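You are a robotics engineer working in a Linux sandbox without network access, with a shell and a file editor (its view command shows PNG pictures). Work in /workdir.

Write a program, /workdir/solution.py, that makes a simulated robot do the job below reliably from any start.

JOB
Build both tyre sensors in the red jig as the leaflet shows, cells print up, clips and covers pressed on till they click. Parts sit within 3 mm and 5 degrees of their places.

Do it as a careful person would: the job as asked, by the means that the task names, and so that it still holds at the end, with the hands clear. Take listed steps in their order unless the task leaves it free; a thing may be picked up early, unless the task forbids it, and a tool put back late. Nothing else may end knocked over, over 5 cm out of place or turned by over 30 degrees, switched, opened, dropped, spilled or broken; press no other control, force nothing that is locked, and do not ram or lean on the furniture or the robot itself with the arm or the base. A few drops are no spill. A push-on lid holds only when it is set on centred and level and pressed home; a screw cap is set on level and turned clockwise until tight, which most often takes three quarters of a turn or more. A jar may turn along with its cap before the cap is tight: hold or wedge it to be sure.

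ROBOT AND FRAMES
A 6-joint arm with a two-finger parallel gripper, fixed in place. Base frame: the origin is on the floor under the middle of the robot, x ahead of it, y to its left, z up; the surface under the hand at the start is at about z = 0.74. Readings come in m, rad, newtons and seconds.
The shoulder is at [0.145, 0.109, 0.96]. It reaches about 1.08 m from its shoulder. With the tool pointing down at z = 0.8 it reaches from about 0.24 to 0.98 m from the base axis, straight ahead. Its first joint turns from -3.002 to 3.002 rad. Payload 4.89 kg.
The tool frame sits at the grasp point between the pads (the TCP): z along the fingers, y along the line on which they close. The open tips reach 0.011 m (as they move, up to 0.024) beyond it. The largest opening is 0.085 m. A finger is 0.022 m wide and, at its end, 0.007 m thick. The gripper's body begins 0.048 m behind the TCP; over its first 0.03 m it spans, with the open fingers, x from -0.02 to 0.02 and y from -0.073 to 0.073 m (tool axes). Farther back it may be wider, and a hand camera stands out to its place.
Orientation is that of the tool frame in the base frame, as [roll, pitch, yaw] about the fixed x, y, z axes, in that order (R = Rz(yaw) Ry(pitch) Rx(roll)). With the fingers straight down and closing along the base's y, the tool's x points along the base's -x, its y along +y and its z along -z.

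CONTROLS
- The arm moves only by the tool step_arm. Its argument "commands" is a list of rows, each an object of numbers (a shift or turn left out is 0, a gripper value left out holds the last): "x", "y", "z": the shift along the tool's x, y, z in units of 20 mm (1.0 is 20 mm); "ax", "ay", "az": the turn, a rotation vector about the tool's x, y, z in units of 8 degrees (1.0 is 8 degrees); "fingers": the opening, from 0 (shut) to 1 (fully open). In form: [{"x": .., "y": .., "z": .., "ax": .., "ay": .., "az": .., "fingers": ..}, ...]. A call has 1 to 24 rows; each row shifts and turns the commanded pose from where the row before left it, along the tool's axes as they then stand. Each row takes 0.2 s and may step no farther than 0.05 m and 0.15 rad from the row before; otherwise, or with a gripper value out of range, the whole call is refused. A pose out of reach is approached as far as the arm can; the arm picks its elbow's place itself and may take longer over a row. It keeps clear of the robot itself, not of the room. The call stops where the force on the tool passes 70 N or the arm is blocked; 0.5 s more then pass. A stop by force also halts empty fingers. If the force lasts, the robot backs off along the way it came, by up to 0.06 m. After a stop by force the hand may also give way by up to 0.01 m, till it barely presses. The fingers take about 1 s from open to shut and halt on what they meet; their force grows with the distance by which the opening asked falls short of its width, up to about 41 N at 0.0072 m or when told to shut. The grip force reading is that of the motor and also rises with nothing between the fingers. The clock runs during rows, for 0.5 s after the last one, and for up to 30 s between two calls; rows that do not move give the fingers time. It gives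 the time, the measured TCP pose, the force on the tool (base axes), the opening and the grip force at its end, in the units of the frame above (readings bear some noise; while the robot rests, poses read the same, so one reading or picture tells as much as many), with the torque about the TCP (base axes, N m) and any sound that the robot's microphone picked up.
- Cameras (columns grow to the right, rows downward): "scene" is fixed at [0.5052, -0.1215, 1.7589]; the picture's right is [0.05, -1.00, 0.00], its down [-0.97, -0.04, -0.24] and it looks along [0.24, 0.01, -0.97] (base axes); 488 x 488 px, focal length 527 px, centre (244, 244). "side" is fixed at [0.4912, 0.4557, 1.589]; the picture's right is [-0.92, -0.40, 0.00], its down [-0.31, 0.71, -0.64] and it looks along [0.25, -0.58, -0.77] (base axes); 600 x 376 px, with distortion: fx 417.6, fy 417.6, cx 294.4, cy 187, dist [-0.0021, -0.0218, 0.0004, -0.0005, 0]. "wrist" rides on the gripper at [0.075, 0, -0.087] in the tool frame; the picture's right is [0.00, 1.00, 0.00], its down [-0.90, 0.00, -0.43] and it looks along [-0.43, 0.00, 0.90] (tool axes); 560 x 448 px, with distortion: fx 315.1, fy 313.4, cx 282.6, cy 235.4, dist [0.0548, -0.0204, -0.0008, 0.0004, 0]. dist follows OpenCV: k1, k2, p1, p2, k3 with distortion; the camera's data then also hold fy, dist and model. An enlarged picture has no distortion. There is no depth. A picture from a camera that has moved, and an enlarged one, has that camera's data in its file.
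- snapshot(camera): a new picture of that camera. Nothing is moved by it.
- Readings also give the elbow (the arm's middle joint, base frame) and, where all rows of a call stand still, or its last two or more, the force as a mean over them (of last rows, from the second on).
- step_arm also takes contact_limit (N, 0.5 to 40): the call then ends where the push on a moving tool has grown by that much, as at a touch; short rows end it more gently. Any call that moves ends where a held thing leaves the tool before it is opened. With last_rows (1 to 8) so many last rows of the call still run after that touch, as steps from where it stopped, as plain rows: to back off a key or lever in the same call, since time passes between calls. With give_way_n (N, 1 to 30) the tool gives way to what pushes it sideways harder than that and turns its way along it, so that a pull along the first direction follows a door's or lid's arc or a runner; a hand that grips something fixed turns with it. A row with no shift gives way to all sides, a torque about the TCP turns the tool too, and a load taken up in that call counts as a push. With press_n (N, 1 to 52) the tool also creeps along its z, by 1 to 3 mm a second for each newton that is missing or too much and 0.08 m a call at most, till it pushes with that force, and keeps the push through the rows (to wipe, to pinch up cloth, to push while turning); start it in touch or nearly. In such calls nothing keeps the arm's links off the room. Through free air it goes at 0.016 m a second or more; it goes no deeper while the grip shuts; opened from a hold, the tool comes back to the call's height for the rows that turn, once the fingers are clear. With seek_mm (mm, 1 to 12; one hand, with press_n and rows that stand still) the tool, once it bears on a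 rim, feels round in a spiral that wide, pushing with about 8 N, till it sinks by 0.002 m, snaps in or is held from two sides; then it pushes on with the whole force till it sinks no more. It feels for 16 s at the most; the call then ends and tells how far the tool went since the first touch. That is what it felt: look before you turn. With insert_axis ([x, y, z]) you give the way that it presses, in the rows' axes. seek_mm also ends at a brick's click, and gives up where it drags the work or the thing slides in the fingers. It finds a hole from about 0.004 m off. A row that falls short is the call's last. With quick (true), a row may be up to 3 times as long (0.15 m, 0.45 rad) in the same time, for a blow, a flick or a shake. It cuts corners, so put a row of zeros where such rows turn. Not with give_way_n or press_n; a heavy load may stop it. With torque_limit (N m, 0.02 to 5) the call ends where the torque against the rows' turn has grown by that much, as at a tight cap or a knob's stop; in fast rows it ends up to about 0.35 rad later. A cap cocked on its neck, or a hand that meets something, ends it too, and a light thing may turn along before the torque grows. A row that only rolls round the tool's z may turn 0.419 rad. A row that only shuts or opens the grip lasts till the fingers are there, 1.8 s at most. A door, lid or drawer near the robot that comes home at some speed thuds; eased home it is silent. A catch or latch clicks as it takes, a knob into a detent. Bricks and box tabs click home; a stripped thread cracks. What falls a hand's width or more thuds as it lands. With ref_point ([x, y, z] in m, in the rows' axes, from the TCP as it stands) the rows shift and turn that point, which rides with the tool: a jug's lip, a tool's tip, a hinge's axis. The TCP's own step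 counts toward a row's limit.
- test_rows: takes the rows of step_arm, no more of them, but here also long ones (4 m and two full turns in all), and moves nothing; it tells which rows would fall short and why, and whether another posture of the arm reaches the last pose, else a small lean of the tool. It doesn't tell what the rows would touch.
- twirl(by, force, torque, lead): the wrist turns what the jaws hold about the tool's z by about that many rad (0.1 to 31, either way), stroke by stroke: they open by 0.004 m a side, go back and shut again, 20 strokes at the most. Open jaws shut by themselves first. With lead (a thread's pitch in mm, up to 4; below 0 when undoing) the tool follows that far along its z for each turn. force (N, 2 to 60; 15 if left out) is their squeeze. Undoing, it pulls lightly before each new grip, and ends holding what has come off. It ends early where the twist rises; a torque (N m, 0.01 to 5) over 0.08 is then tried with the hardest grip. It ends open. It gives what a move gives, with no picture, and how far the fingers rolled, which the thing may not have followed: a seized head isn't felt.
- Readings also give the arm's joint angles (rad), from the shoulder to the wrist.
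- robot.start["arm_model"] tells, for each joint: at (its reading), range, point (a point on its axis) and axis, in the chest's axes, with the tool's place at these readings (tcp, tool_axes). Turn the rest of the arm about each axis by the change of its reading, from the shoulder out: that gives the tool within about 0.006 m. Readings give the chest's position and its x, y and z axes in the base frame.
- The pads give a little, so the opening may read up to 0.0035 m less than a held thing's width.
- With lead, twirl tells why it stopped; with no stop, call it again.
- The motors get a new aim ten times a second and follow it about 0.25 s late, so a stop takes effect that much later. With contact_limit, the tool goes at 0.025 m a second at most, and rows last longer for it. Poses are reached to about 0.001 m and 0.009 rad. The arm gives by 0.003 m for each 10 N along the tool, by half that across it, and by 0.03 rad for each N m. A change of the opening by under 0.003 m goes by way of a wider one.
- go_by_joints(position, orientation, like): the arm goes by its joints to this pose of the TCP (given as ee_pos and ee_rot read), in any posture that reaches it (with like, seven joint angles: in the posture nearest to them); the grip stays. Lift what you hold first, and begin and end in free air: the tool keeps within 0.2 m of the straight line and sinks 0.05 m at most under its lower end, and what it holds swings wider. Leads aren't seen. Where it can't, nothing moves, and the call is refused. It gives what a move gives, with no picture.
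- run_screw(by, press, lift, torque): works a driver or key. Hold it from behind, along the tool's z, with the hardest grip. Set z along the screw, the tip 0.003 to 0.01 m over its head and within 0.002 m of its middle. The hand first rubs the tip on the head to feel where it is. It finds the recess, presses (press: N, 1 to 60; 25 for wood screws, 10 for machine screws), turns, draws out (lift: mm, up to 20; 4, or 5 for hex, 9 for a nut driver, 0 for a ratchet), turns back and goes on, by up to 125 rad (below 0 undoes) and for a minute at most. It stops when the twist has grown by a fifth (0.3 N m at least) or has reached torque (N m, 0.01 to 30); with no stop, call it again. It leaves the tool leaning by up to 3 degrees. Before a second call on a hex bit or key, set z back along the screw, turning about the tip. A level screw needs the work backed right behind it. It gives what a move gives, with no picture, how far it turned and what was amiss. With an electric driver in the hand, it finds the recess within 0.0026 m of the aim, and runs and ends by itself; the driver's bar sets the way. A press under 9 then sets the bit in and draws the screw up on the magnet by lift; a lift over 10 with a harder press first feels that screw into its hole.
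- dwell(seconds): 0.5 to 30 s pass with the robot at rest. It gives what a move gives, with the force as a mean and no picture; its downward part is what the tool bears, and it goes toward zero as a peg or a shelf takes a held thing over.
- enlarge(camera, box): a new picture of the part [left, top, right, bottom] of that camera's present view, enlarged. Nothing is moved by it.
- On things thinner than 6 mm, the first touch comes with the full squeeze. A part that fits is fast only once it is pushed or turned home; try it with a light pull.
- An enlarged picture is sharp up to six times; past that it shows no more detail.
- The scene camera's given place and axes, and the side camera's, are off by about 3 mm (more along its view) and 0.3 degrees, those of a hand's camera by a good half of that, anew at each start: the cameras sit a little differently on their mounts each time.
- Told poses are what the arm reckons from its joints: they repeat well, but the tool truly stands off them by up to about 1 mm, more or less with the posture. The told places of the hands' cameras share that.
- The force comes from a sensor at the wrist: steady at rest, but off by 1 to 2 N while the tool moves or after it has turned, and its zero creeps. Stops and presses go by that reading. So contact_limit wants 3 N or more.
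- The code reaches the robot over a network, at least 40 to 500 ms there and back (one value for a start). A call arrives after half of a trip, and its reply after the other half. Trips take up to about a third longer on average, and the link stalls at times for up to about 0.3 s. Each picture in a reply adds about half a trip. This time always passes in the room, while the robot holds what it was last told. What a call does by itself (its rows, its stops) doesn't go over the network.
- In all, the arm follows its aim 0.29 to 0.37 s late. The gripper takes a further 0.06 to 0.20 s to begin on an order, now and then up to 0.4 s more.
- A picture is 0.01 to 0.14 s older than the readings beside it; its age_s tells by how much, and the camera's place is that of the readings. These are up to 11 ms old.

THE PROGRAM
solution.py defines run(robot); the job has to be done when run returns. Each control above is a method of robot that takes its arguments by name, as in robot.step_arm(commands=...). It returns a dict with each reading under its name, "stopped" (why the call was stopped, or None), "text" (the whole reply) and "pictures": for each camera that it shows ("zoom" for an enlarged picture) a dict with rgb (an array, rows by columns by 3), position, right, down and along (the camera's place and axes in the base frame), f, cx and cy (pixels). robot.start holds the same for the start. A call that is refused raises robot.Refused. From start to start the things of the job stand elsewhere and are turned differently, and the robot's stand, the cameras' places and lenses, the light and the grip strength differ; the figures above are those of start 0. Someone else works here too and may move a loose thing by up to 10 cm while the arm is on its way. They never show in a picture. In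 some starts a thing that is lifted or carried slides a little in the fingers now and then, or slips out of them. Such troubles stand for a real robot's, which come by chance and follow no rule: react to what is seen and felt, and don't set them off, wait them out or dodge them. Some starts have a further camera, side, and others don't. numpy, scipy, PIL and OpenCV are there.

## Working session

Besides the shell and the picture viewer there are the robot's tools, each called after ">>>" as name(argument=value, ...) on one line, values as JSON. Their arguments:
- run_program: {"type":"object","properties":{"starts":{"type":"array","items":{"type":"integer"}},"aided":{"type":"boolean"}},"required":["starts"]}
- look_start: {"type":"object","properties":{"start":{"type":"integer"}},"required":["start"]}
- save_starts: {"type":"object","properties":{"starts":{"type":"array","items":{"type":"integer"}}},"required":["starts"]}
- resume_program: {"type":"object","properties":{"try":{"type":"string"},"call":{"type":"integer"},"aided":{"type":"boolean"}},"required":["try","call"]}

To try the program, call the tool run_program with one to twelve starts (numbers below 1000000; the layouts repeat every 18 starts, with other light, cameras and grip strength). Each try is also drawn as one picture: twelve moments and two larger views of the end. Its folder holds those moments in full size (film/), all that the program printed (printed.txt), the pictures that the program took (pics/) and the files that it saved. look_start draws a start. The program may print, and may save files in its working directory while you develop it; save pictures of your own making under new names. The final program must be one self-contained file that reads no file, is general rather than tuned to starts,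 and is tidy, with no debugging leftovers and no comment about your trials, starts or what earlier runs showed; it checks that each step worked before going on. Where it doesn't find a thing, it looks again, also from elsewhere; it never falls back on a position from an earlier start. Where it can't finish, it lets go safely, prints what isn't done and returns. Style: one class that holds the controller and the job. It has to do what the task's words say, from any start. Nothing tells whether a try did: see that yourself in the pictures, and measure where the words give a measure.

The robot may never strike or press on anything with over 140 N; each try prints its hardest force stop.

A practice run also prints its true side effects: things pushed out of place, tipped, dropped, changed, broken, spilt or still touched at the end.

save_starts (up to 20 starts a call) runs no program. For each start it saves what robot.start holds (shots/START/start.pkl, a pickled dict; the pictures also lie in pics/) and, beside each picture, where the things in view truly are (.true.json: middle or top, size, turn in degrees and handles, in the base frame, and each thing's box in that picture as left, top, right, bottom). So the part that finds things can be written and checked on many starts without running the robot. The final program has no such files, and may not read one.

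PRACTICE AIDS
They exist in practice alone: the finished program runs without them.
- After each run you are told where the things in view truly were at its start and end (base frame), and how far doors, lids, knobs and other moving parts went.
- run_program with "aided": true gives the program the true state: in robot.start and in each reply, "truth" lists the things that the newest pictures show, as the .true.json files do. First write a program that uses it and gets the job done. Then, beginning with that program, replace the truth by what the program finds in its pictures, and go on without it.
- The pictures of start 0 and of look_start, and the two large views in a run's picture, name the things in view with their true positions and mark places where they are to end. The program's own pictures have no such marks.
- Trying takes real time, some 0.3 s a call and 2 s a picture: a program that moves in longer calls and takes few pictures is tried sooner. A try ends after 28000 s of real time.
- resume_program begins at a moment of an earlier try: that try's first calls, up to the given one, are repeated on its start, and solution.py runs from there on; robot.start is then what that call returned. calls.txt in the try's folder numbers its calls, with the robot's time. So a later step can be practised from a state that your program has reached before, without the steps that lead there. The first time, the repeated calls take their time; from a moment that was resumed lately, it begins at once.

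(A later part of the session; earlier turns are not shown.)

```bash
        nest = self.jig.pose @ NESTS[0]
        views, pose = [], self.jig.pose
        for heading in (90, 0, 180):
            above = frame(nest[:3, 3]) @ turn("z", heading - 90) @ shift(z=70) @ DOWN
            self.travel(above)
            views.append(self.look("wrist", apply(pose @ NESTS[0], ring(90, 50, 0)), 18 * MM))
            fit = self.fit_near(views[-1], form, pose, 12 if len(views) == 1 else 6, 2, (5, 5, 6, 0.5, 0.5, 2), views[-1].screens)
            if fit.quality < 0.4:
                raise Trouble("the jig is not where it seemed to be")
            views[-1].seen, pose = fit.pose, fit.pose
        mount = self.mount @ self.corrections["wrist"]
        pose, mount = self.reconcile(views, pose, mount)

        self.set_fingers(0)
        spot = frame((pose @ NESTS[0])[:3, 3]) @ turn("z", 90) @ DOWN @ shift(z=-tip(0))
        self.go(shift(z=9) @ spot)
        if not self.touch(shift(z=-8) @ spot, 4.0):
            raise Trouble("the fingers did not meet the jig")
        deeper = self.tool[2, 3] - spot[2, 3]
        self.rise()
        self.corrections["wrist"] = inv(self.mount) @ frame([0, 0, -deeper]) @ mount
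        self.settle_on(frame([0, 0, deeper]) @ pose)

    def reconcile(self, views, jig, mount):
        """The pose of the jig and the camera's mount that best explain where each view saw the jig."""
        points = apply(NESTS[0], ring(80, 40, 0))

        def nudge(values):
            return frame(values[:3] * MM, Rotation.from_rotvec(values[3:] * DEG).as_matrix())

        def misfit(values):
            errors = [values[2:5] / [6, 0.15, 0.15], values[6:] / [2, 2, 2, 0.2, 0.2, 0.2]]
            for view in views:
                camera = view.told @ inv(self.mount) @ mount @ nudge(values[6:])
                seen = apply(camera @ inv(view.pose) @ view.seen, points)
                errors.append((seen - apply(jig @ nudge(values[:6]), points)).ravel() / (0.2 * MM))
            return np.concatenate(errors)

        values = least_squares(misfit, np.zeros(12)).x
        return jig @ nudge(values[:6]), mount @ nudge(values[6:])

    def settle_on(self, jig):
        """Moves all that the fixed cameras saw, and their places, so that they agree with the measured jig."""
        def level(pose):
            return frame(pose[:3, 3]) @ turn("z", np.arctan2(pose[1, 0], pose[0, 0]) / DEG)

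        change = level(jig) @ inv(level(self.jig.pose))
        for thing in self.things:
            thing.pose = change @ thing.pose
        told = self.cameras["scene"].told
        self.corrections["scene"] = inv(told) @ change @ told @ self.corrections["scene"]
        self.jig.pose = level(jig)
        self.bench = jig[2, 3]

    # ------------------------------------------------------------ choosing a grip

    def fits_between(self, name, grip, pose, others, clearance, spare):
        """Whether the fingers can close on, or open from, a part at a pose without meeting anything else."""
        tool = pose @ grip.pose
        for opening in (grip.width + 0.6, min(FULL_OPENING, grip.width + spare)):
            form = hand(opening)
            if apply(tool, form.corners)[:, 2].min() < self.bench + 0.8 * MM:
                return False
            if gap(form, tool, KINDS[name].shape, pose, MM) < 0 or self.room(form, tool, others, clearance) < clearance:
                return False
        return self.room(form, tool, self.named("leaflet"), 0.01) > 0.008

    def posture_costs(self, tools):
        """What speaks against each of some tool poses; infinite where the arm cannot work there."""
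        lean = slant(-tools[:, 2, 2])
        costs = np.full(len(tools), np.inf)
        upright = np.flatnonzero(lean < self.MAX_LEAN)
        if len(upright):
            joints, reached = self.solve(tools[upright])
            reached &= self.solve(shift(z=50) @ tools[upright])[1]
            strain = 4 * np.maximum(0, 0.6 - joints[:, 2]) + 0.15 * np.abs(joints[:, 5]) + 3 * np.maximum(0, np.abs(joints[:, 5]) - 2.6)
            costs[upright] = np.where(reached, strain + (lean[upright] / 30) ** 2, np.inf)
        return costs

    def plan(self, thing, goals, seating):
        """The best grip that takes a part from where it lies to one of some poses, or None."""
        what = KINDS[thing.name]
        others = [other for other in self.things if other is not thing and other.name != "leaflet"]
        options = grips(thing.name)
        poses = np.array([grip.pose for grip in options])
        own = np.array([grip.cost for grip in options])
        if seating:
            own = own + slant(-(what.seat @ poses)[:, 2, 2]) / 8 - 0.5 * (poses[:, :3, 0] @ what.watch)
        picks = np.array([self.posture_costs(thing.pose @ twin @ poses) for twin in what.twins])
        useful = np.isfinite(picks).any(0)
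        puts = np.full((len(goals), len(options)), np.inf)
        for row, goal in zip(puts, goals):
            row[useful] = self.posture_costs(goal @ poses[useful])
        costs = own + picks[:, None] + puts
        order = [np.unravel_index(index, costs.shape) for index in np.argsort(costs, axis=None)[:np.isfinite(costs).sum()]]

        @lru_cache(maxsize=None)
        def can_put(goal, index):
            above = shift(z=what.drop if seating else 0) @ goals[goal]
            return self.fits_between(thing.name, options[index], above, others, 0.3 * MM, 5)

        @lru_cache(maxsize=None)
        def can_pick(twin, index, clearance, spare):
            return self.fits_between(thing.name, options[index], thing.pose @ what.twins[twin], others, clearance, spare)

        best = None
        for clearance, spare, penalty in ((2 * MM, 9, 0), (1.0 * MM, 5, 1.5), (0.3 * MM, 3, 4)):
            for twin, goal, index in order:
                cost = costs[twin, goal, index] + penalty
                if best and cost > best.cost:
                    break
                if can_put(goal, index) and can_pick(twin, index, clearance, spare):
                    best = Record(grip=options[index], twin=what.twins[twin], goal=goals[goal], spare=spare,
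                                  seating=seating, cost=cost)
        return best

    def free_spot(self, thing):
        """The nearest place on the bench with room all round and well within reach."""
        spots = self.arm.points[0] * [1, 1, 0] + grid(np.arange(400, 800, 20), span(500, 20), [self.bench / MM])
        radius = np.linalg.norm((spots - self.arm.points[0])[:, :2], axis=1)
        spots = np.array([spot for spot in spots[(radius > 0.5) & (radius < 0.76)] if self.on_bench(spot, 0.06)])
        edges = np.concatenate([apply(other.pose, KINDS[other.name].shape.points[::5])
                                for other in self.things if other is not thing])
        free = np.array([np.linalg.norm(edges[:, :2] - spot[:2], axis=1).min() for spot in spots])
        return spots[np.argmin(np.linalg.norm(spots - thing.pose[:3, 3], axis=1) + 10 * np.maximum(0, 0.1 - free))]

    def choose(self, thing, seat):
        """A plan that seats a part or, failing that, lays it down nearer or more upright."""
        plan = self.plan(thing, [seat], True)
        if plan:
            return plan
        spot = frame(self.free_spot(thing))
        for rest in sorted(KINDS[thing.name].rests, key=lambda rest: -rest[2, 2]):
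            plan = self.plan(thing, [spot @ turn("z", heading) @ rest for heading in range(0, 360, 60)], False)
            if plan:
                return plan
        raise Trouble(f"no way to grip the {thing.name}")

    # ------------------------------------------------------------ picking up

    def measure_lying(self, thing):
        """Measures a part with the hand's camera; forgets it if it is not there."""
        form = KINDS[thing.name].shape
        view = self.look("wrist", apply(thing.pose, form.corners), 10 * MM)
        centre = apply(thing.pose, form.middle)
        screens = self.screens(view, centre, thing)
        spin = 0 if len(KINDS[thing.name].twins) > 1 else 8
        fit = self.fit_near(view, form, thing.pose, 7, spin, (5, 5, 0.7, 1, 1, 5 if spin else 0.1), screens)
        if fit.quality < self.GOOD_FIT:
            fit = self.identify(view, thing.name, centre, 12, thing)
        if fit.quality < self.GOOD_FIT - 0.1:
            self.things.remove(thing)
            raise Trouble(f"the {thing.name} is not where it was")
        thing.pose = self.read_print(view, thing.name, fit.pose)

    def pick(self, thing, seat):
        """Grips a part and lifts it; gives the plan for it."""
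        plan = self.choose(thing, seat)
        for _ in range(4):
            self.rise()
            self.set_fingers(max(plan.grip.width + 9, 45))
            above = thing.pose @ plan.twin @ plan.grip.pose
            self.travel(above)
            self.measure_lying(thing)
            plan = self.choose(thing, seat)
            way, rotvec = difference(above, thing.pose @ plan.twin @ plan.grip.pose)
            if np.linalg.norm(rotvec) < 35 * DEG and np.linalg.norm(way) < 30 * MM:
                break
        thing.pose = thing.pose @ plan.twin
        grasp = thing.pose @ plan.grip.pose
        self.set_fingers(plan.grip.width + plan.spare)
        self.go(self.raised(grasp), shift(z=16) @ grasp, step=15 * MM)
        if self.touch(grasp) and self.tool[2, 3] > grasp[2, 3] + 1.2 * MM:
            raise Trouble(f"the fingers met something on the way to the {thing.name}")
        self.set_fingers(0)
        if not -4.5 < self.opening - plan.grip.width < 2.5:
            self.set_fingers(max(self.opening, plan.grip.width) + plan.spare)
            raise Trouble(f"the fingers missed the {thing.name}")
        pose = inv(self.tool) @ thing.pose
        pose[1, 3] = inv(plan.grip.pose)[1, 3]
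        self.held = Record(thing=thing, pose=pose, width=plan.grip.width)
        self.rise()
        return plan

    def measure_held(self, view):
        """Measures how the part now sits in the fingers."""
        name = self.held.thing.name
        form = KINDS[name].shape
        expected = self.tool @ self.held.pose
        pinch = apply(self.tool, [0, 0, (tip(self.held.width) - 2) * MM])
        slack = (3, 0.7, 1.0, 1, 8, 0.1 if len(KINDS[name].twins) > 1 else 2)
        best = None
        for reach, step, swing in ((1.5, 0.5, 4), (7, 1.0, 40)):
            angle = step * MM / form.radius / DEG
            starts = [about(pinch, self.tool[:3, 1] * value * DEG) @ expected for value in span(swing, angle)]
            offsets = grid(span(reach, step), span(0.6, 0.6), span(0.7 * reach, step)) @ self.tool[:3, :3].T
            for pose in self.search(view, form, starts, offsets, 0.7 * step * MM, view.screens, keep=3):
                fit = self.refine(view, form, pose, slack, view.screens, self.tool, expected if reach < 2 else None)
                best = fit if best is None or fit.quality > best.quality else best
            if best and best.quality > self.GOOD_FIT + 0.1:
                break
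            slack = (3, 0.7, 3, *slack[3:])
        if best is None or best.quality < self.GOOD_FIT - 0.15:
            raise Trouble(f"the {name} cannot be made out in the fingers")
        self.held.pose = inv(self.tool) @ best.pose

    # ------------------------------------------------------------ putting down

    def seat(self, name, nest):
        """Where a part belongs."""
        shell = self.built.get(("shell", nest)) if name != "shell" else None
        return (shell.pose if shell else self.jig.pose @ NESTS[nest]) @ KINDS[name].seat

    def measure_jig(self, view, nest):
        """Measures the jig, together with what it already holds, as the arm in this posture sees it."""
        members = [thing for thing in self.things if thing.seated]
        shell = self.built.get(("shell", nest))
        shown = [self.jig] + ([shell] if shell and ("cover", nest) not in self.built else [])
        form = combined([(KINDS[thing.name].shape, inv(self.jig.pose) @ thing.pose) for thing in shown])
        form.middle = NESTS[nest][:3, 3]
        screens = self.screens(view, apply(self.jig.pose, form.middle), *shown)
        fit = self.fit_near(view, form, self.jig.pose, 1.5, 0, (1, 1, 0.6, 0.05, 0.05, 0.2), screens)
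        if fit.quality > 0.35:
            change = fit.pose @ inv(self.jig.pose)
            for thing in [self.jig] + members:
                thing.pose = change @ thing.pose

    def line_up(self, name, nest):
        """Measures the held part and its seat in one picture; gives the tool pose that would seat it."""
        form = KINDS[name].shape
        seat = self.seat(name, nest)
        points = np.r_[apply(self.tool @ self.held.pose, form.corners), apply(seat, form.corners),
                       apply(seat, circle(44, 0))]
        view = self.look("wrist", points, 6 * MM)
        self.measure_held(view)
        self.measure_jig(view, nest)
        return self.seat(name, nest) @ inv(self.held.pose)

    def let_go(self):
        held, self.held = self.held, None
        held.thing.pose = self.tool @ held.pose
        self.set_fingers(held.width + 5)
        self.rise()

    def lay_down(self, plan):
        """Lays the held part on the bench, to be gripped anew."""
        thing = self.held.thing
        self.travel(plan.goal @ inv(self.held.pose))
        self.measure_held(self.look("wrist", apply(self.tool @ self.held.pose, KINDS[thing.name].shape.corners), 10 * MM))
        goal = plan.goal @ inv(self.held.pose)
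        self.go(self.raised(goal), shift(z=8) @ goal, step=15 * MM)
        self.touch(shift(z=-3) @ goal, 4.0)
        self.let_go()
        thing.pose = plan.goal

    def press(self, force):
        """Pushes straight down with a force; tells whether that made a click."""
        down = [float(value) for value in -self.tool[2, :3]]
        self.send([{"z": 0.0}] * 10, press_n=force, insert_axis=down)
        self.aim = self.tool.copy()
        return "click" in self.reply["text"]

    def insert(self, name, nest):
        """Brings the held part into its seat and lets go; tells whether it clicked."""
        what = KINDS[name]
        self.travel(self.seat(name, nest) @ inv(self.held.pose))
        goal = self.line_up(name, nest)
        self.go(self.raised(goal), shift(z=what.lead + 7) @ goal, step=15 * MM)
        goal = self.line_up(name, nest)
        self.go(shift(z=what.lead + 2) @ goal)
        self.touch(shift(z=-2) @ goal)
        clicked = bool(what.push) and self.press(what.push)
        self.let_go()
        return clicked

    def check(self, thing, nest):
        """Looks at a part that was let go in its seat; tells whether it sits there."""
        name = thing.name
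        form = KINDS[name].shape
        self.set_fingers(max(self.fingers, 60))
        shell = self.seat("shell", nest)
        view = self.look("wrist", apply(shell, KINDS["shell"].shape.corners if name == "shell" else ring(92, 50, 5)), 4 * MM)
        thing.pose = self.seat(name, nest)
        self.measure_jig(view, nest)
        seat = self.seat(name, nest)
        spin = 0 if len(KINDS[name].twins) > 1 else 4
        fit = self.fit_near(view, form, seat, 2.5, spin, (1, 1, 1, 2, 2, 3 if spin else 0.1), self.screens(view, seat[:3, 3], thing))
        thing.pose = fit.pose
        way, rotvec = difference(seat, fit.pose)
        return (fit.quality > self.GOOD_FIT - 0.1 and np.abs(way[:2]).max() < 1.8 * MM and abs(way[2]) < 0.9 * MM
                and np.linalg.norm(rotvec) < 3.5 * DEG)

    # ------------------------------------------------------------ the job

    def place(self, name, nest):
        """One try at a step of the leaflet; tells whether the part now sits in its place."""
        if not self.loose(name) and not self.find(lambda: self.loose(name)):
            raise Trouble(f"no {name} was found")
        seat = self.seat(name, nest)
        thing = min(self.loose(name), key=lambda other: np.linalg.norm(other.pose[:3, 3] - seat[:3, 3]))
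        plan = self.pick(thing, seat)
        if not plan.seating:
            self.lay_down(plan)
            return False
        self.insert(name, nest)
        if not self.check(thing, nest):
            raise Trouble(f"the {name} does not sit right")
        thing.seated = True
        self.built[name, nest] = thing
        return True

    def run(self):
        self.find(lambda: len(self.things) == 13)
        self.calibrate()
        for name, nest in STEPS:
            for _ in range(self.TRIES):
                try:
                    if self.place(name, nest):
                        break
                except Trouble as trouble:
                    print(f"{name} {nest + 1}: {trouble}")
                    return
        print("Both sensors are built.")


def run(robot):
    SensorBuilder(robot).run()
E
python3 - <<'E'
s=open('/workdir/main.py').read()
s=s.replace("from scipy.spatial.transform import Rotation\n","from scipy.optimize import least_squares\nfrom scipy.spatial.transform import Rotation\n")
s=s.replace('''STEPS = [(''','''PARTS = ("shell", "board", "cell", "clip", "cover")
STEPS = [(''')
s=s.replace('''

@lru_cache(maxsize=None)
def grips''','''# Height (mm), and least and greatest area (mm²), of the patch of its tone that shows a part.
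BLOB_SIZES = {"clip": (7, 25, 500), "board": (22, 120, 1300), "cover": (9, 600, 4500), "shell": (6, 1000, 5000),
              "cell": (22, 200, 800)}


@lru_cache(maxsize=None)
def grips''')
open('/workdir/main.py','w').write(s)
E
cat > dev/wrap.py <<'E'


# ======================= development wrapper =======================
import time as _time, pickle as _pickle, traceback as _tb, os as _os
np.set_printoptions(precision=2, suppress=True, linewidth=200)
def _d(a, b):
    w, r = difference(a, b); return f"{w/MM}{r/DEG}"
def _p(T):
    return f"{(T[:3,3]/MM).round(1)}{Rotation.from_matrix(T[:3,:3]).as_euler('xyz',degrees=True).round(1)}"
class Dev(SensorBuilder):
    def __init__(s, robot):
        s.logf = open('log.txt', 'w'); s.nv = 0; s.t0 = _time.time(); s.lastview = None; s.ncall = 0
        _os.makedirs('v', exist_ok=True)
        super().__init__(robot)
    def log(s, *a): print(f"[{s.reply['time']:.0f}s/{_time.time()-s.t0:.0f} c{s.ncall}]", *a, file=s.logf, flush=True)
    def send(s, rows, **o):
        aim = s.aim; s.ncall += 1
        try: return super().send(rows, **o)
        finally:
            r = s.reply
            extra = [l for l in r['text'].split('\n') if l.split(':')[0] not in ('time','ee_pos','ee_rot','ft_force','moment','opening','grip_force','joint angles','elbow','chest position','chest axes',"joints allow a turn about the tool's z of")]
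            s.log('   mv', len(rows), {k:v for k,v in o.items() if k!='insert_axis'} or '', (s.tool[:3,3]/MM).round(1), 'err', (s.tool[:3,3]-aim[:3,3])/MM, round(np.linalg.norm(difference(aim,s.tool)[1])/DEG,2), 'F', r['ft_force'], 'op', round(s.opening,1), ' | '.join(e[:110] for e in extra))
    def look(s, camera, points=None, margin=0.0):
        s.flush(); s.ncall += 1
        v = super().look(camera, points, margin); s.nv += 1; v.id = s.nv; v.draw = []; s.lastview = v
        v.state = _pickle.dumps(dict(things=s.things, held=s.held, jig=s.jig, built=s.built, tool=s.tool, bench=s.bench, opening=s.opening, fingers=s.fingers, reply={k:x for k,x in s.reply.items() if k not in('pictures','truth')}, bench_outline=s.bench_outline))
        return v
    def flush(s):
        v = s.lastview
        if v is None: return
        im = cv2.resize(v.rgb, None, fx=1.5, fy=1.5, interpolation=cv2.INTER_CUBIC)
        for i, (px, txt) in enumerate(v.draw):
            col = [(0,255,255),(255,255,0),(255,0,255),(255,255,255)][i % 4]
            for u in px: cv2.circle(im, tuple(int(k) for k in np.round(((u+.5)*1.5-.5)*8)), 6, col, -1, cv2.LINE_AA, 3)
            cv2.putText(im, f"{v.id} {txt}", (5, 22+22*i), 0, .7, col, 2)
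        cv2.imwrite(f'v/{v.id:03d}.jpg', im[..., ::-1])
        _pickle.dump({k: x for k, x in vars(v).items() if k not in ('soft','edges','draw')}, open(f'v/{v.id:03d}.pkl','wb'))
        s.lastview = None
    def show(s, view, form, pose, txt, screens=None):
        if pose is not None and hasattr(view, 'draw'):
            view.draw.append((s.seen_edges(view, form, pose, view.screens if screens is None else screens)[1], txt))
    def refine(s, view, form, pose, slack, screens, *a, **k):
        f = super().refine(view, form, pose, slack, screens, *a, **k); s.fits.append((f, form, screens, view)); return f
    fits = []
    def best(s, txt):
        if s.fits:
            f, form, screens, view = max(s.fits, key=lambda x: x[0].quality)
            s.show(view, form, f.pose, f'{txt} {f.quality:.2f}', screens); q = sorted((round(x[0].quality,2) for x in s.fits), reverse=True)[:4]; s.fits = []
            return f"v{getattr(view,'id',0)} q{q}"
    def identify(s, view, name, *a, **k):
        s.fits = []; f = super().identify(view, name, *a, **k)
        s.log('identify', name, view.camera, s.best(name), _p(f.pose) if f.pose is not None else None); return f
    def measure_lying(s, thing):
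        b = thing.pose; s.fits = []
        try: super().measure_lying(thing)
        finally: s.log('lying', thing.name, s.best('lying'), _p(thing.pose), 'moved', _d(b, thing.pose))
    def measure_held(s, view):
        b = s.held.pose; s.fits = []
        try: super().measure_held(view)
        finally: s.log('held', s.held.thing.name, s.best('held'), 'moved', _d(b, s.held.pose))
    def measure_jig(s, view, nest):
        b = s.jig.pose@NESTS[nest]; s.fits = []; super().measure_jig(view, nest); s.log('jig', s.best('jig'), 'moved', _d(b, s.jig.pose@NESTS[nest]))
    def reconcile(s, views, jig, mount):
        for f, form, screens, view in s.fits[-3:]: s.log('calib view', round(f.quality,2), _p(f.pose@NESTS[0]))
        s.best('jig'); r = super().reconcile(views, jig, mount); s.log('calib', _p(r[0]), _d(mount, r[1])); return r
    def settle_on(s, jig):
        s.log('settle', _p(jig), 'from', _p(s.jig.pose), 'cam', _d(EYE, s.corrections['wrist'])); super().settle_on(jig)
    def choose(s, thing, seat):
        t = _time.time(); p = super().choose(thing, seat)
        s.log('plan', thing.name, 'seating' if p.seating else 'REGRASP '+_p(p.goal), 'w', p.grip.width, 'tip', _p(p.grip.pose@shift(z=tip(p.grip.width))), 'spare', p.spare, f'cost {p.cost:.1f} t {_time.time()-t:.1f}'); return p
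    def check(s, thing, nest):
        ok = super().check(thing, nest); s.log('CHECK', thing.name, nest, ok, s.best('check'), _d(s.seat(thing.name, nest), thing.pose)); return ok
    def add(s, name, pose):
        s.log('add', name, _p(pose)); return super().add(name, pose)
    def place(s, name, nest):
        s.log('=== PLACE', name, nest)
        try: return super().place(name, nest)
        except Trouble as e: s.log('TROUBLE', e); raise
    def touch(s, goal, *a, **k):
        r = super().touch(goal, *a, **k); s.log('   touch', r, 'above target', (s.tool[:3,3]-goal[:3,3])/MM); return r
def run(robot):
    d = Dev(robot)
    try: d.run()
    except Exception: d.log(_tb.format_exc()); print(_tb.format_exc()[-600:])
    finally: d.flush()
E
cat > build.sh <<'E'
#!/bin/bash
cd /workdir
if [ "$1" = clean ]; then cp main.py solution.py; else cat main.py dev/wrap.py $2 > solution.py; fi
python3 -c "import ast;ast.parse(open('solution.py').read())"
E
chmod +x build.sh; ./build.sh dev; python3 - <<'E'
import sys,time,pickle;sys.path.insert(0,'/workdir')
from main import *
for n in PARTS:
    t=time.time();print(n,len(grips(n)),len(KINDS[n].shape.points),time.time()-t)
b=SensorBuilder(Record(start=pickle.load(open('/workdir/shots/0/start.pkl','rb'))))
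t=time.time();print(b.solve([frame([x,0,.8])@DOWN for x in (.5,.9,.96,.97,.98)]+[frame([.68,-.42,.764])@DOWN]),time.time()-t)
print(len(hand(20).points))
E
```

```text
shell 5924 1408 0.3819544315338135
board 4902 512 0.3206977844238281
cell 732 800 0.054358720779418945
clip 3360 602 0.21514010429382324
cover 2576 684 0.16573452949523926
(array([[-0.3090091 ,  0.253629  ,  2.31501324,  2.56864345,  1.57086739,
        -0.30920914],
       [-0.15991138,  1.02314959,  0.91092091,  1.93407171,  1.57086739,
        -0.16011142],
       [-0.14915841,  1.24022527,  0.47378857,  1.71401505,  1.57086739,
        -0.14935845],
       [-0.14750567,  1.2990139 ,  0.35374105,  1.65275616,  1.57086739,
        -0.14770571],
       [-0.14588926,  1.39222416,  0.16196528,  1.55419064,  1.57086739,
        -0.1460893 ],
       [-0.77501083,  0.85641741,  1.34911819,  2.20553681,  1.57086739,
        -0.77521087]]), array([ True,  True,  True,  True, False,  True])) 0.01225137710571289
904
```

```bash
cd /workdir && ls && wc -l main.py dev/wrap.py && cat build.sh
```

```text
build.sh
dev
main.py
mont.py
pics
runs
shots
solution.py
start0
t.py
 1224 main.py
   85 dev/wrap.py
 1309 total
#!/bin/bash
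cd /workdir
if [ "$1" = clean ]; then cp main.py solution.py; else cat main.py dev/wrap.py $2 > solution.py; fi
python3 -c "import ast;ast.parse(open('solution.py').read())"
```

```bash
cd /workdir && sed -n 1,420p main.py
```

```text
"""Builds two tyre sensors in the red jig, in the order of the leaflet.

The fixed cameras find the things on the bench. The hand's camera measures each part before it is
gripped, in the fingers and in its place, by fitting the edges of a model of it to the picture.
Poses are 4 x 4 matrices in metres; the models are written in millimetres.
"""
from functools import lru_cache
from itertools import product
from types import SimpleNamespace as Record

import cv2
import numpy as np
from scipy.optimize import least_squares
from scipy.spatial.transform import Rotation

MM = 1e-3
DEG = np.pi / 180
EYE = np.eye(4)


# ---------------------------------------------------------------- poses

def frame(position=(0, 0, 0), rotation=np.eye(3)):
    pose = np.eye(4)
    pose[:3, :3], pose[:3, 3] = rotation, position
    return pose


def turn(axes, degrees):
    return frame(rotation=Rotation.from_euler(axes, degrees, degrees=True).as_matrix())


def shift(x=0, y=0, z=0):
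    return frame(np.array([x, y, z]) * MM)


def about(point, rotvec):
    """The turn by a rotation vector about a point."""
    return frame(point, Rotation.from_rotvec(rotvec).as_matrix()) @ frame(-point)


def inv(pose):
    return frame(-pose[:3, :3].T @ pose[:3, 3], pose[:3, :3].T)


def apply(pose, points):
    return np.asarray(points) @ pose[:3, :3].T + pose[:3, 3]


def unit(vectors):
    return vectors / np.maximum(np.linalg.norm(vectors, axis=-1, keepdims=True), 1e-12)


def difference(a, b):
    """Shift and rotation vector that lead from pose a to pose b, in the axes of a."""
    step = inv(a) @ b
    return step[:3, 3], Rotation.from_matrix(step[:3, :3]).as_rotvec()


def slant(up):
    """Degrees by which a direction is off the vertical, given its upward part."""
    return np.arccos(np.clip(up, -1, 1)) / DEG


def span(reach, step):
    count = int(round(reach / step))
    return np.arange(-count, count + 1) * step


def grid(xs, ys, zs=(0,)):
    return np.array(list(product(xs, ys, zs)), float) * MM


# ---------------------------------------------------------------- shapes

def outline(points, z):
    return np.c_[np.array(points, float), np.full(len(points), z)] * MM


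def ring(length, width, z, radius=0, x=0, y=0):
    """A rectangle with rounded corners."""
    points = []
    for quarter, (sx, sy) in enumerate(((1, 1), (-1, 1), (-1, -1), (1, -1))):
        for angle in (quarter + np.linspace(0, 1, 7 if radius else 1)) * np.pi / 2:
            points.append((x + sx * (length / 2 - radius) + radius * np.cos(angle),
                           y + sy * (width / 2 - radius) + radius * np.sin(angle)))
    return outline(points, z)


def circle(diameter, z, x=0, y=0, count=32):
    angles = np.arange(count) * 2 * np.pi / count
    return outline(np.c_[x + diameter / 2 * np.cos(angles), y + diameter / 2 * np.sin(angles)], z)


def loft(*rings, pose=EYE, hollow=False, spacing=1.0):
    """A convex solid through a stack of rings: its edges, the faces beside them and its planes."""
    def flat(*arrays):
        return np.concatenate([array.reshape(-1, 3) for array in arrays])

    corners = apply(pose, np.array(rings))
    onward = np.roll(corners, -1, 1)
    sides = unit(np.cross(onward[:-1] - corners[:-1], corners[1:] - corners[:-1]))
    top = np.tile(pose[:3, 2], (1, corners.shape[1], 1))
    faces = np.concatenate([-top, sides, top])
    normals = flat(sides, top[0, 0], -top[0, 0])
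    levels = (normals * flat(corners[:-1], corners[-1, 0], corners[0, 0])).sum(1)
    return Record(start=flat(corners, corners[:-1]), end=flat(onward, corners[1:]),
                  left=flat(faces[:-1], sides), right=flat(faces[1:], np.roll(sides, 1, 1)),
                  planes=np.c_[normals, levels], hollow=hollow, spacing=spacing)


def box(length, width, bottom, top, x=0, y=0, radius=0, **options):
    return loft(ring(length, width, bottom, radius, x, y), ring(length, width, top, radius, x, y), **options)


def mark(line):
    """A closed line that shows on an upward face."""
    up = np.tile([0.0, 0.0, 1.0], (len(line), 1))
    return Record(start=line, end=np.roll(line, -1, 0), left=up, right=0 * up, planes=None, spacing=1.0)


def shape(*pieces, fineness=1.0):
    """Points along the edges of some pieces, with their solids."""
    start, end, left, right = (np.concatenate([getattr(piece, name) for piece in pieces])
                               for name in ("start", "end", "left", "right"))
    spacing = np.concatenate([np.full(len(piece.start), piece.spacing) for piece in pieces]) * MM / fineness
    counts = np.maximum(1, np.round(np.linalg.norm(end - start, axis=1) / spacing)).astype(int)
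    edge = np.repeat(np.arange(len(start)), counts)
    along = np.concatenate([(np.arange(count) + 0.5) / count for count in counts])[:, None]
    solids = [piece for piece in pieces if piece.planes is not None]
    low, high = start.min(0), start.max(0)
    return Record(points=start[edge] + along * (end - start)[edge], tangents=unit(end - start)[edge],
                  left=left[edge], right=right[edge], solids=[piece.planes for piece in solids],
                  screens=[piece.planes for piece in solids if not piece.hollow], corners=start,
                  low=low, high=high, middle=(low + high) / 2, radius=np.linalg.norm(high - low) / 2)


def moved(solids, pose):
    return [np.c_[planes[:, :3] @ pose[:3, :3].T, planes[:, 3] + planes[:, :3] @ pose[:3, :3].T @ pose[:3, 3]]
            for planes in solids]


def combined(members):
    """One shape out of several (shape, pose) pairs."""
    def turned(name):
        return np.concatenate([getattr(form, name) @ pose[:3, :3].T for form, pose in members])

    return Record(points=np.concatenate([apply(pose, form.points) for form, pose in members]),
                  tangents=turned("tangents"), left=turned("left"), right=turned("right"),
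                  screens=[planes for form, pose in members for planes in moved(form.screens, pose)],
                  middle=apply(members[-1][1], members[-1][0].middle))


def hidden(points, eye, solids, grow):
    """Which points lie behind one of the solids, seen from the eye."""
    result = np.zeros(len(points), bool)
    for planes in solids:
        here = points @ planes[:, :3].T - planes[:, 3] - grow
        there = planes[:, :3] @ eye - planes[:, 3] - grow
        cut = here / np.where(here == there, 1, here - there)
        enters = np.where(here > 0, np.where(there > 0, 2, cut), 0).max(1)
        leaves = np.where((here <= 0) & (there > 0), cut, 1).min(1)
        result |= enters < leaves
    return result


def gap(first, first_pose, second, second_pose, enough=5 * MM):
    """The room between two shapes, up to `enough`; below zero where they overlap."""
    for a, b, pose in ((first, second, inv(second_pose) @ first_pose), (second, first, inv(first_pose) @ second_pose)):
        points = apply(pose, a.points)
        points = points[((points > b.low - enough) & (points < b.high + enough)).all(1)]
        for planes in b.solids if len(points) else ():
            enough = min(enough, (points @ planes[:, :3].T - planes[:, 3]).max(1).min())
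        if enough < 0:
            break
    return enough


# ---------------------------------------------------------------- the hand

FULL_OPENING = 85.0
DOWN = turn("y", 180)


def tip(opening):
    """How far the finger tips stand beyond the TCP at an opening (both in mm)."""
    return np.sqrt(57.15 ** 2 - (opening / 2 - 5.6) ** 2) - 32.5


@lru_cache(maxsize=None)
def hand(opening):
    """Fingers, gripper, camera and wrist in the tool frame, at an opening in mm."""
    end, inner = tip(opening), opening / 2
    pieces = [box(44, 146, -80, -45, spacing=12), loft(circle(95, -290, count=12), circle(95, -80, count=12), spacing=20),
              box(50, 50, -125, -72, x=75, spacing=10)]
    for side in (1, -1):
        pieces += [box(22, 7.2, end - 38, end, y=side * (inner + 3.6), spacing=1.5),
                   box(16, 8, end - 38, end - 13, y=side * (inner + 11), spacing=4),
                   loft(ring(36, 70, -45, y=side * 38), ring(28, 22, end - 36, y=side * (inner + 11)), spacing=6)]
    return shape(*pieces)


# ---------------------------------------------------------------- the things on the bench

def site(width, xs, zs, pose=EYE, offsets=(0, 4, -4, 7.5, -7.5), cost=0.0):
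    """Two parallel faces of a part, `width` apart along the y of `pose`, on which the pads can close."""
    cells = (np.arange(12) + 0.5) / 12
    patch = grid(xs[0] + cells * (xs[1] - xs[0]), [0], zs[0] + cells * (zs[1] - zs[0]))
    return Record(width=width, patch=patch, area=(xs[1] - xs[0]) * (zs[1] - zs[0]), pose=pose, offsets=offsets, cost=cost)


def kind(form, tone, lying=(EYE,), **more):
    """A kind of thing; `lying` gives the ways in which it can rest, the usual one first."""
    rests = []
    for rotation in lying:
        x, y, _ = apply(rotation, form.middle)
        rests.append(frame([-x, -y, -apply(rotation, form.corners)[:, 2].min()]) @ rotation)
    return Record(shape=form, tone=tone, rests=rests, **more)


def part(form, tone, lying, sites, seat, twins=(EYE,), drop=0.0, lead=3.0, push=0.0, watch=(0, 0, 0)):
    """A part of the sensor.

    seat: its pose in the shell; twins: turns that leave it as it is; drop: mm it may be let go above its
    seat; lead: mm above its seat at which it first meets something; push: N that make it click;
    watch: the side of it that the hand's camera sees best.
    """
    return kind(form, tone, lying, sites=sites, seat=seat, twins=twins, drop=drop, lead=lead, push=push,
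                watch=np.array(watch))


def locator(nest, heading, offset, inner, length):
    rings = [ring(length, depth, z, x=offset, y=inner + 6.1 - depth / 2) for depth, z in ((6.1, 0), (6.1, 2), (4.6, 4))]
    return loft(*rings, pose=nest @ turn("z", heading), spacing=2)


JIG_HEIGHT = 12.0
NESTS = (shift(-56, 0, JIG_HEIGHT), shift(56, 0, JIG_HEIGHT))
LOCATORS = ((90, 0, 38.45, 14), (-90, 0, 38.45, 14), (180, 0, 17.55, 14), (0, 11.5, 17.55, 6.1), (0, -11.5, 17.55, 6.1))
BOARD_OUTLINE = ((15, -7), (15, 7), (9.5, 12.3), (-15, 12.3), (-15, -12.3), (9.5, -12.3))
ACROSS = turn("z", 90)
ON_SIDE = (turn("x", 90), turn("x", -90))
OVER = turn("x", 180)

KINDS = {
    "jig": kind(shape(box(240, 92, 0, JIG_HEIGHT, y=6, spacing=8),
                      *(locator(nest, *place) for nest in NESTS for place in LOCATORS)), "red"),
    "stand": kind(shape(box(150, 84, 0, 12, spacing=3),
                        *(loft(circle(16, 12, x, y, 12), circle(16, 20, x, y, 12), spacing=8)
                          for x in (-52, -4) for y in (-21, 21)),
                        mark(ring(4, 9.5, 12, x=54, y=21)), mark(ring(4, 9.5, 12, x=54, y=-21))), "wood"),
    "leaflet": kind(shape(loft(ring(150, 424, 0, x=75), ring(3, 424, 265, x=148.5), spacing=8)), "white"),
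    "shell": part(
        shape(box(76, 34, 0, 5, radius=13, hollow=True, spacing=1.5), box(72, 30, 5, 8, radius=11, hollow=True, spacing=1.5),
              mark(ring(68.2, 26.2, 8, 9.1)), mark(circle(15.9, 5, -21)), mark(ring(3.9, 9.5, 5, x=-4)),
              mark(ring(13, 4.4, 8, x=-5, y=10.8)), mark(ring(13, 4.4, 8, x=-5, y=-10.8)),
              box(14.8, 9, 0.3, 11.8, y=23.5),
              loft(circle(8.2, 3, count=16), circle(8.2, 38, count=16), pose=shift(0, 27.2, 7.5) @ turn("x", -70.5), spacing=2)),
        "grey", [EYE],
        [site(15, (-4.5, 4.5), (1, 12), shift(y=23.5) @ ACROSS, offsets=(0, 3, -3, 6, -6)),
         site(34, (8, 25), (0, 5), offsets=(4, -4, 10.5, -10.5), cost=1.5),
         site(34, (-25, -8), (0, 5), offsets=(4, -4, 10.5, -10.5), cost=1.5),
         site(76, (-4, 4), (0, 5), ACROSS, cost=1.5)],
        seat=EYE, drop=0.5, lead=4.0, watch=(0, -1, 0)),
    "board": part(
        shape(loft(outline(BOARD_OUTLINE, 0), outline(BOARD_OUTLINE, 1.55)), box(14, 13.8, 1.55, 8.55, x=-1),
              mark(ring(4.05, 4.15, 1.55, x=-12.5, y=6)), mark(ring(4.05, 4.15, 1.55, x=-12.5, y=-6)),
              mark(circle(2.6, 8.55, 2, 3.1, 12)), fineness=1.3),
        "green", [EYE, OVER],
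        [site(14, (-8, 6), (1.6, 8.5)), site(14, (-7, 7), (3, 8.5), shift(-1) @ ACROSS, cost=1.0),
         site(24.6, (-15, 9), (0, 1.6), cost=3.0)],
        seat=shift(17.8, 0, 5), drop=0.5),
    "cell": part(
        shape(loft(circle(24.5, 0), circle(24.5, 4.5), circle(23.6, 5)), fineness=2),
        "grey", [EYE, ON_SIDE[0]], [site(24.5, (-1, 1), (0, 4.6), offsets=(0, 6, -6))],
        seat=shift(-21, 0, 5), twins=[turn("z", angle) for angle in range(0, 360, 30)], drop=1.2),
    "clip": part(
        shape(box(7, 16, 0, 8), box(15.5, 6, 5.1, 5.85, x=-11.25),
              loft(ring(1.8, 7.4, -3.9), ring(3.6, 9.2, -2.6), ring(3.6, 9.2, 0)), fineness=2),
        "orange", [turn("y", -26), turn("y", 90), turn("y", 180), *ON_SIDE],
        [site(16, (-3.5, 3.5), (0, 8)), site(7, (-8, 8), (0, 8), ACROSS, cost=3.0)],
        seat=shift(-4, 0, 5), lead=4.0, push=20.0, watch=(-1, 0, 0)),
    "cover": part(
        shape(box(76, 33.9, 0, 10.9, radius=13)),
        "black", [EYE, *ON_SIDE],
        [site(76, (-4, 4), (0, 11), ACROSS), site(34, (-25, 25), (0, 11), offsets=(0, 20.5, -20.5), cost=2.5)],
        seat=shift(0, 0, 5), lead=3.5, push=35.0, watch=(0, -1, 0)),
}
PARTS = ("shell", "board", "cell", "clip", "cover")
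STEPS = [("shell", 0), ("shell", 1)] + [(name, nest) for nest in (0, 1) for name in ("board", "cell", "clip", "cover")]

# Bounds on log(R/G), log(B/G) and log(G), taken against the bench mat nearby.
TONES = {
    "mat": ((-0.1, -0.1, -0.7), (0.1, 0.1, 0.5)),
    "red": ((0.8, -0.22, -1.4), (1.6, 0.2, 0)),
    "wood": ((0.33, -0.42, -0.6), (0.7, -0.1, 0.5)),
    "white": ((0.15, 0.02, 0.25), (0.4, 0.3, 2)),
    "grey": ((0.16, 0.04, -0.5), (0.4, 0.3, 1.2)),
    "black": ((0.1, 0, -3), (0.45, 0.35, -0.55)),
    "green": ((-2, -1, -2), (-0.16, -0.1, 0.2)),
    "orange": ((0.72, -2.5, -1.6), (2.5, -0.33, 0.7)),
}
# Height (mm), and least and greatest area (mm²), of the patch of its tone that shows a part.
BLOB_SIZES = {"clip": (7, 25, 500), "board": (22, 120, 1300), "cover": (9, 600, 4500), "shell": (6, 1000, 5000),
              "cell": (22, 200, 800)}


@lru_cache(maxsize=None)
def grips(name):
    """All ways to hold a part: tool poses in its frame, with the cost of a small or one-sided hold."""
    found = []
    for face in KINDS[name].sites:
        centre = face.patch.mean(0)
        for lean, offset, depth in product(range(-169, 183, 13), face.offsets, (3, 3.6, 4.4, 5.5, 7, 9)):
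            leaning = frame(centre) @ turn("y", lean)
            x, _, z = apply(inv(leaning), face.patch).T / MM
            between = np.abs(x - offset) < 11
            if not between.any():
                continue
            top = z[between].max() + 0.3
            area = face.area * (between & (z > top - depth)).mean()
            if area < 4 or top - depth < z.min() - 2.5:
                continue
            cost = face.cost - 1.5 * np.log(area) + 0.06 * abs(offset)
            for side in (0, 180):
                pose = face.pose @ leaning @ shift(offset, 0, top - depth) @ turn("z", side) @ DOWN @ shift(z=-tip(face.width))
                found.append(Record(pose=pose, width=face.width, cost=cost))
    return found


class Trouble(Exception):
    """A step did not go as planned."""


class SensorBuilder:
    """The controller and the job."""

    BENCH_GUESS = 0.74
    TRAVEL_HEIGHT = 52 * MM
    MAX_LEAN = 48.0
    GOOD_FIT = 0.55
    TRIES = 7

    def __init__(self, robot):
        self.robot = robot
        start = robot.start
        self.read(start)
        self.aim = self.tool.copy()
        self.fingers = FULL_OPENING
        self.read_arm_model(start)
        self.fixed_cameras = [name for name in ("scene", "side") if name in start["pictures"]]
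        self.corrections = {name: EYE for name in start["pictures"]}
        self.cameras = {name: self.view_of(name, picture) for name, picture in start["pictures"].items()}
        self.mount = inv(self.tool) @ self.cameras["wrist"].pose
        self.bench = self.BENCH_GUESS
        self.bench_outline = None
        self.things = []
        self.jig = None
        self.held = None
        self.built = {}

    # ------------------------------------------------------------ the arm's geometry

    def read_arm_model(self, start):
        model = start["arm_model"]
        chest = frame(start["chest position"], np.array(start["chest axes"]).T)
        self.real_joints = np.linalg.norm(model["axis"], axis=1) > 0.5
        self.arm = Record(
            axes=unit(np.array(model["axis"])[self.real_joints] @ chest[:3, :3].T),
            points=apply(chest, np.array(model["point"])[self.real_joints]),
            at=np.array(model["at"])[self.real_joints], range=np.array(model["range"])[self.real_joints],
            tool=chest @ frame(model["tcp"], np.array(model["tool_axes"]).T))

    def forward(self, joints):
        """Tool poses, joint axes and joint places for rows of joint angles."""
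        pose = np.tile(EYE, (len(joints), 1, 1))
        axes, places = [], []
        for axis, point, angle in zip(self.arm.axes, self.arm.points, (joints - self.arm.at).T):
            axes.append(pose[:, :3, :3] @ axis)
            places.append(pose[:, :3, :3] @ point + pose[:, :3, 3])
            step = np.tile(EYE, (len(joints), 1, 1))
            step[:, :3, :3] = Rotation.from_rotvec(angle[:, None] * axis).as_matrix()
            step[:, :3, 3] = point - step[:, :3, :3] @ point
            pose = pose @ step
        return pose @ self.arm.tool, np.stack(axes, 1), np.stack(places, 1)

    def solve(self, poses, margin=0.25):
        """Joint angles for tool poses in the arm's usual posture, and which of them it reaches."""
        poses = np.array(poses)
        base = self.arm.points[0]

        def heading(vectors):
            return np.arctan2(vectors[..., 1], vectors[..., 0])

        swing = heading(poses[:, :3, 3] - base) - heading(self.arm.tool[:3, 3] - base)
        joints = np.tile(self.arm.at, (len(poses), 1))
        joints[:, 0] += swing
        joints[:, 5] += swing - heading(poses[:, :3, 1]) + heading(self.arm.tool[:3, 1])
        for _ in range(24):
            tool, axes, places = self.forward(joints)
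            rotation = Rotation.from_matrix(poses[:, :3, :3] @ tool[:, :3, :3].transpose(0, 2, 1)).as_rotvec()
            error = np.c_[poses[:, :3, 3] - tool[:, :3, 3], rotation]
            slopes = np.concatenate([np.cross(axes, tool[:, None, :3, 3] - places), axes], 2)
            step = np.linalg.solve(slopes @ slopes.transpose(0, 2, 1) + 1e-4 * np.eye(6), slopes @ error[..., None])[..., 0]
            joints += step / np.maximum(1, np.abs(step).max(1, keepdims=True) / 0.35)
            joints[:, 2] = np.maximum(joints[:, 2], 0.1)
        joints[:, 5] = (joints[:, 5] + np.pi) % (2 * np.pi) - np.pi
        inside = ((joints > self.arm.range[:, 0] + 0.08) & (joints < self.arm.range[:, 1] - 0.08)).all(1)
        return joints, inside & (joints[:, 2] > margin) & (np.abs(error).max(1) < 1e-3)

    # ------------------------------------------------------------ moving

    def read(self, reply):
        self.reply = reply
        self.tool = frame(reply["ee_pos"], Rotation.from_euler("xyz", reply["ee_rot"]).as_matrix())
        self.opening = reply["opening"] / MM

    def send(self, rows, **options):
        """Runs up to 24 rows; tells whether the call was stopped. Notices a part that is gone."""
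        self.read(self.robot.step_arm(commands=rows, **options))
```

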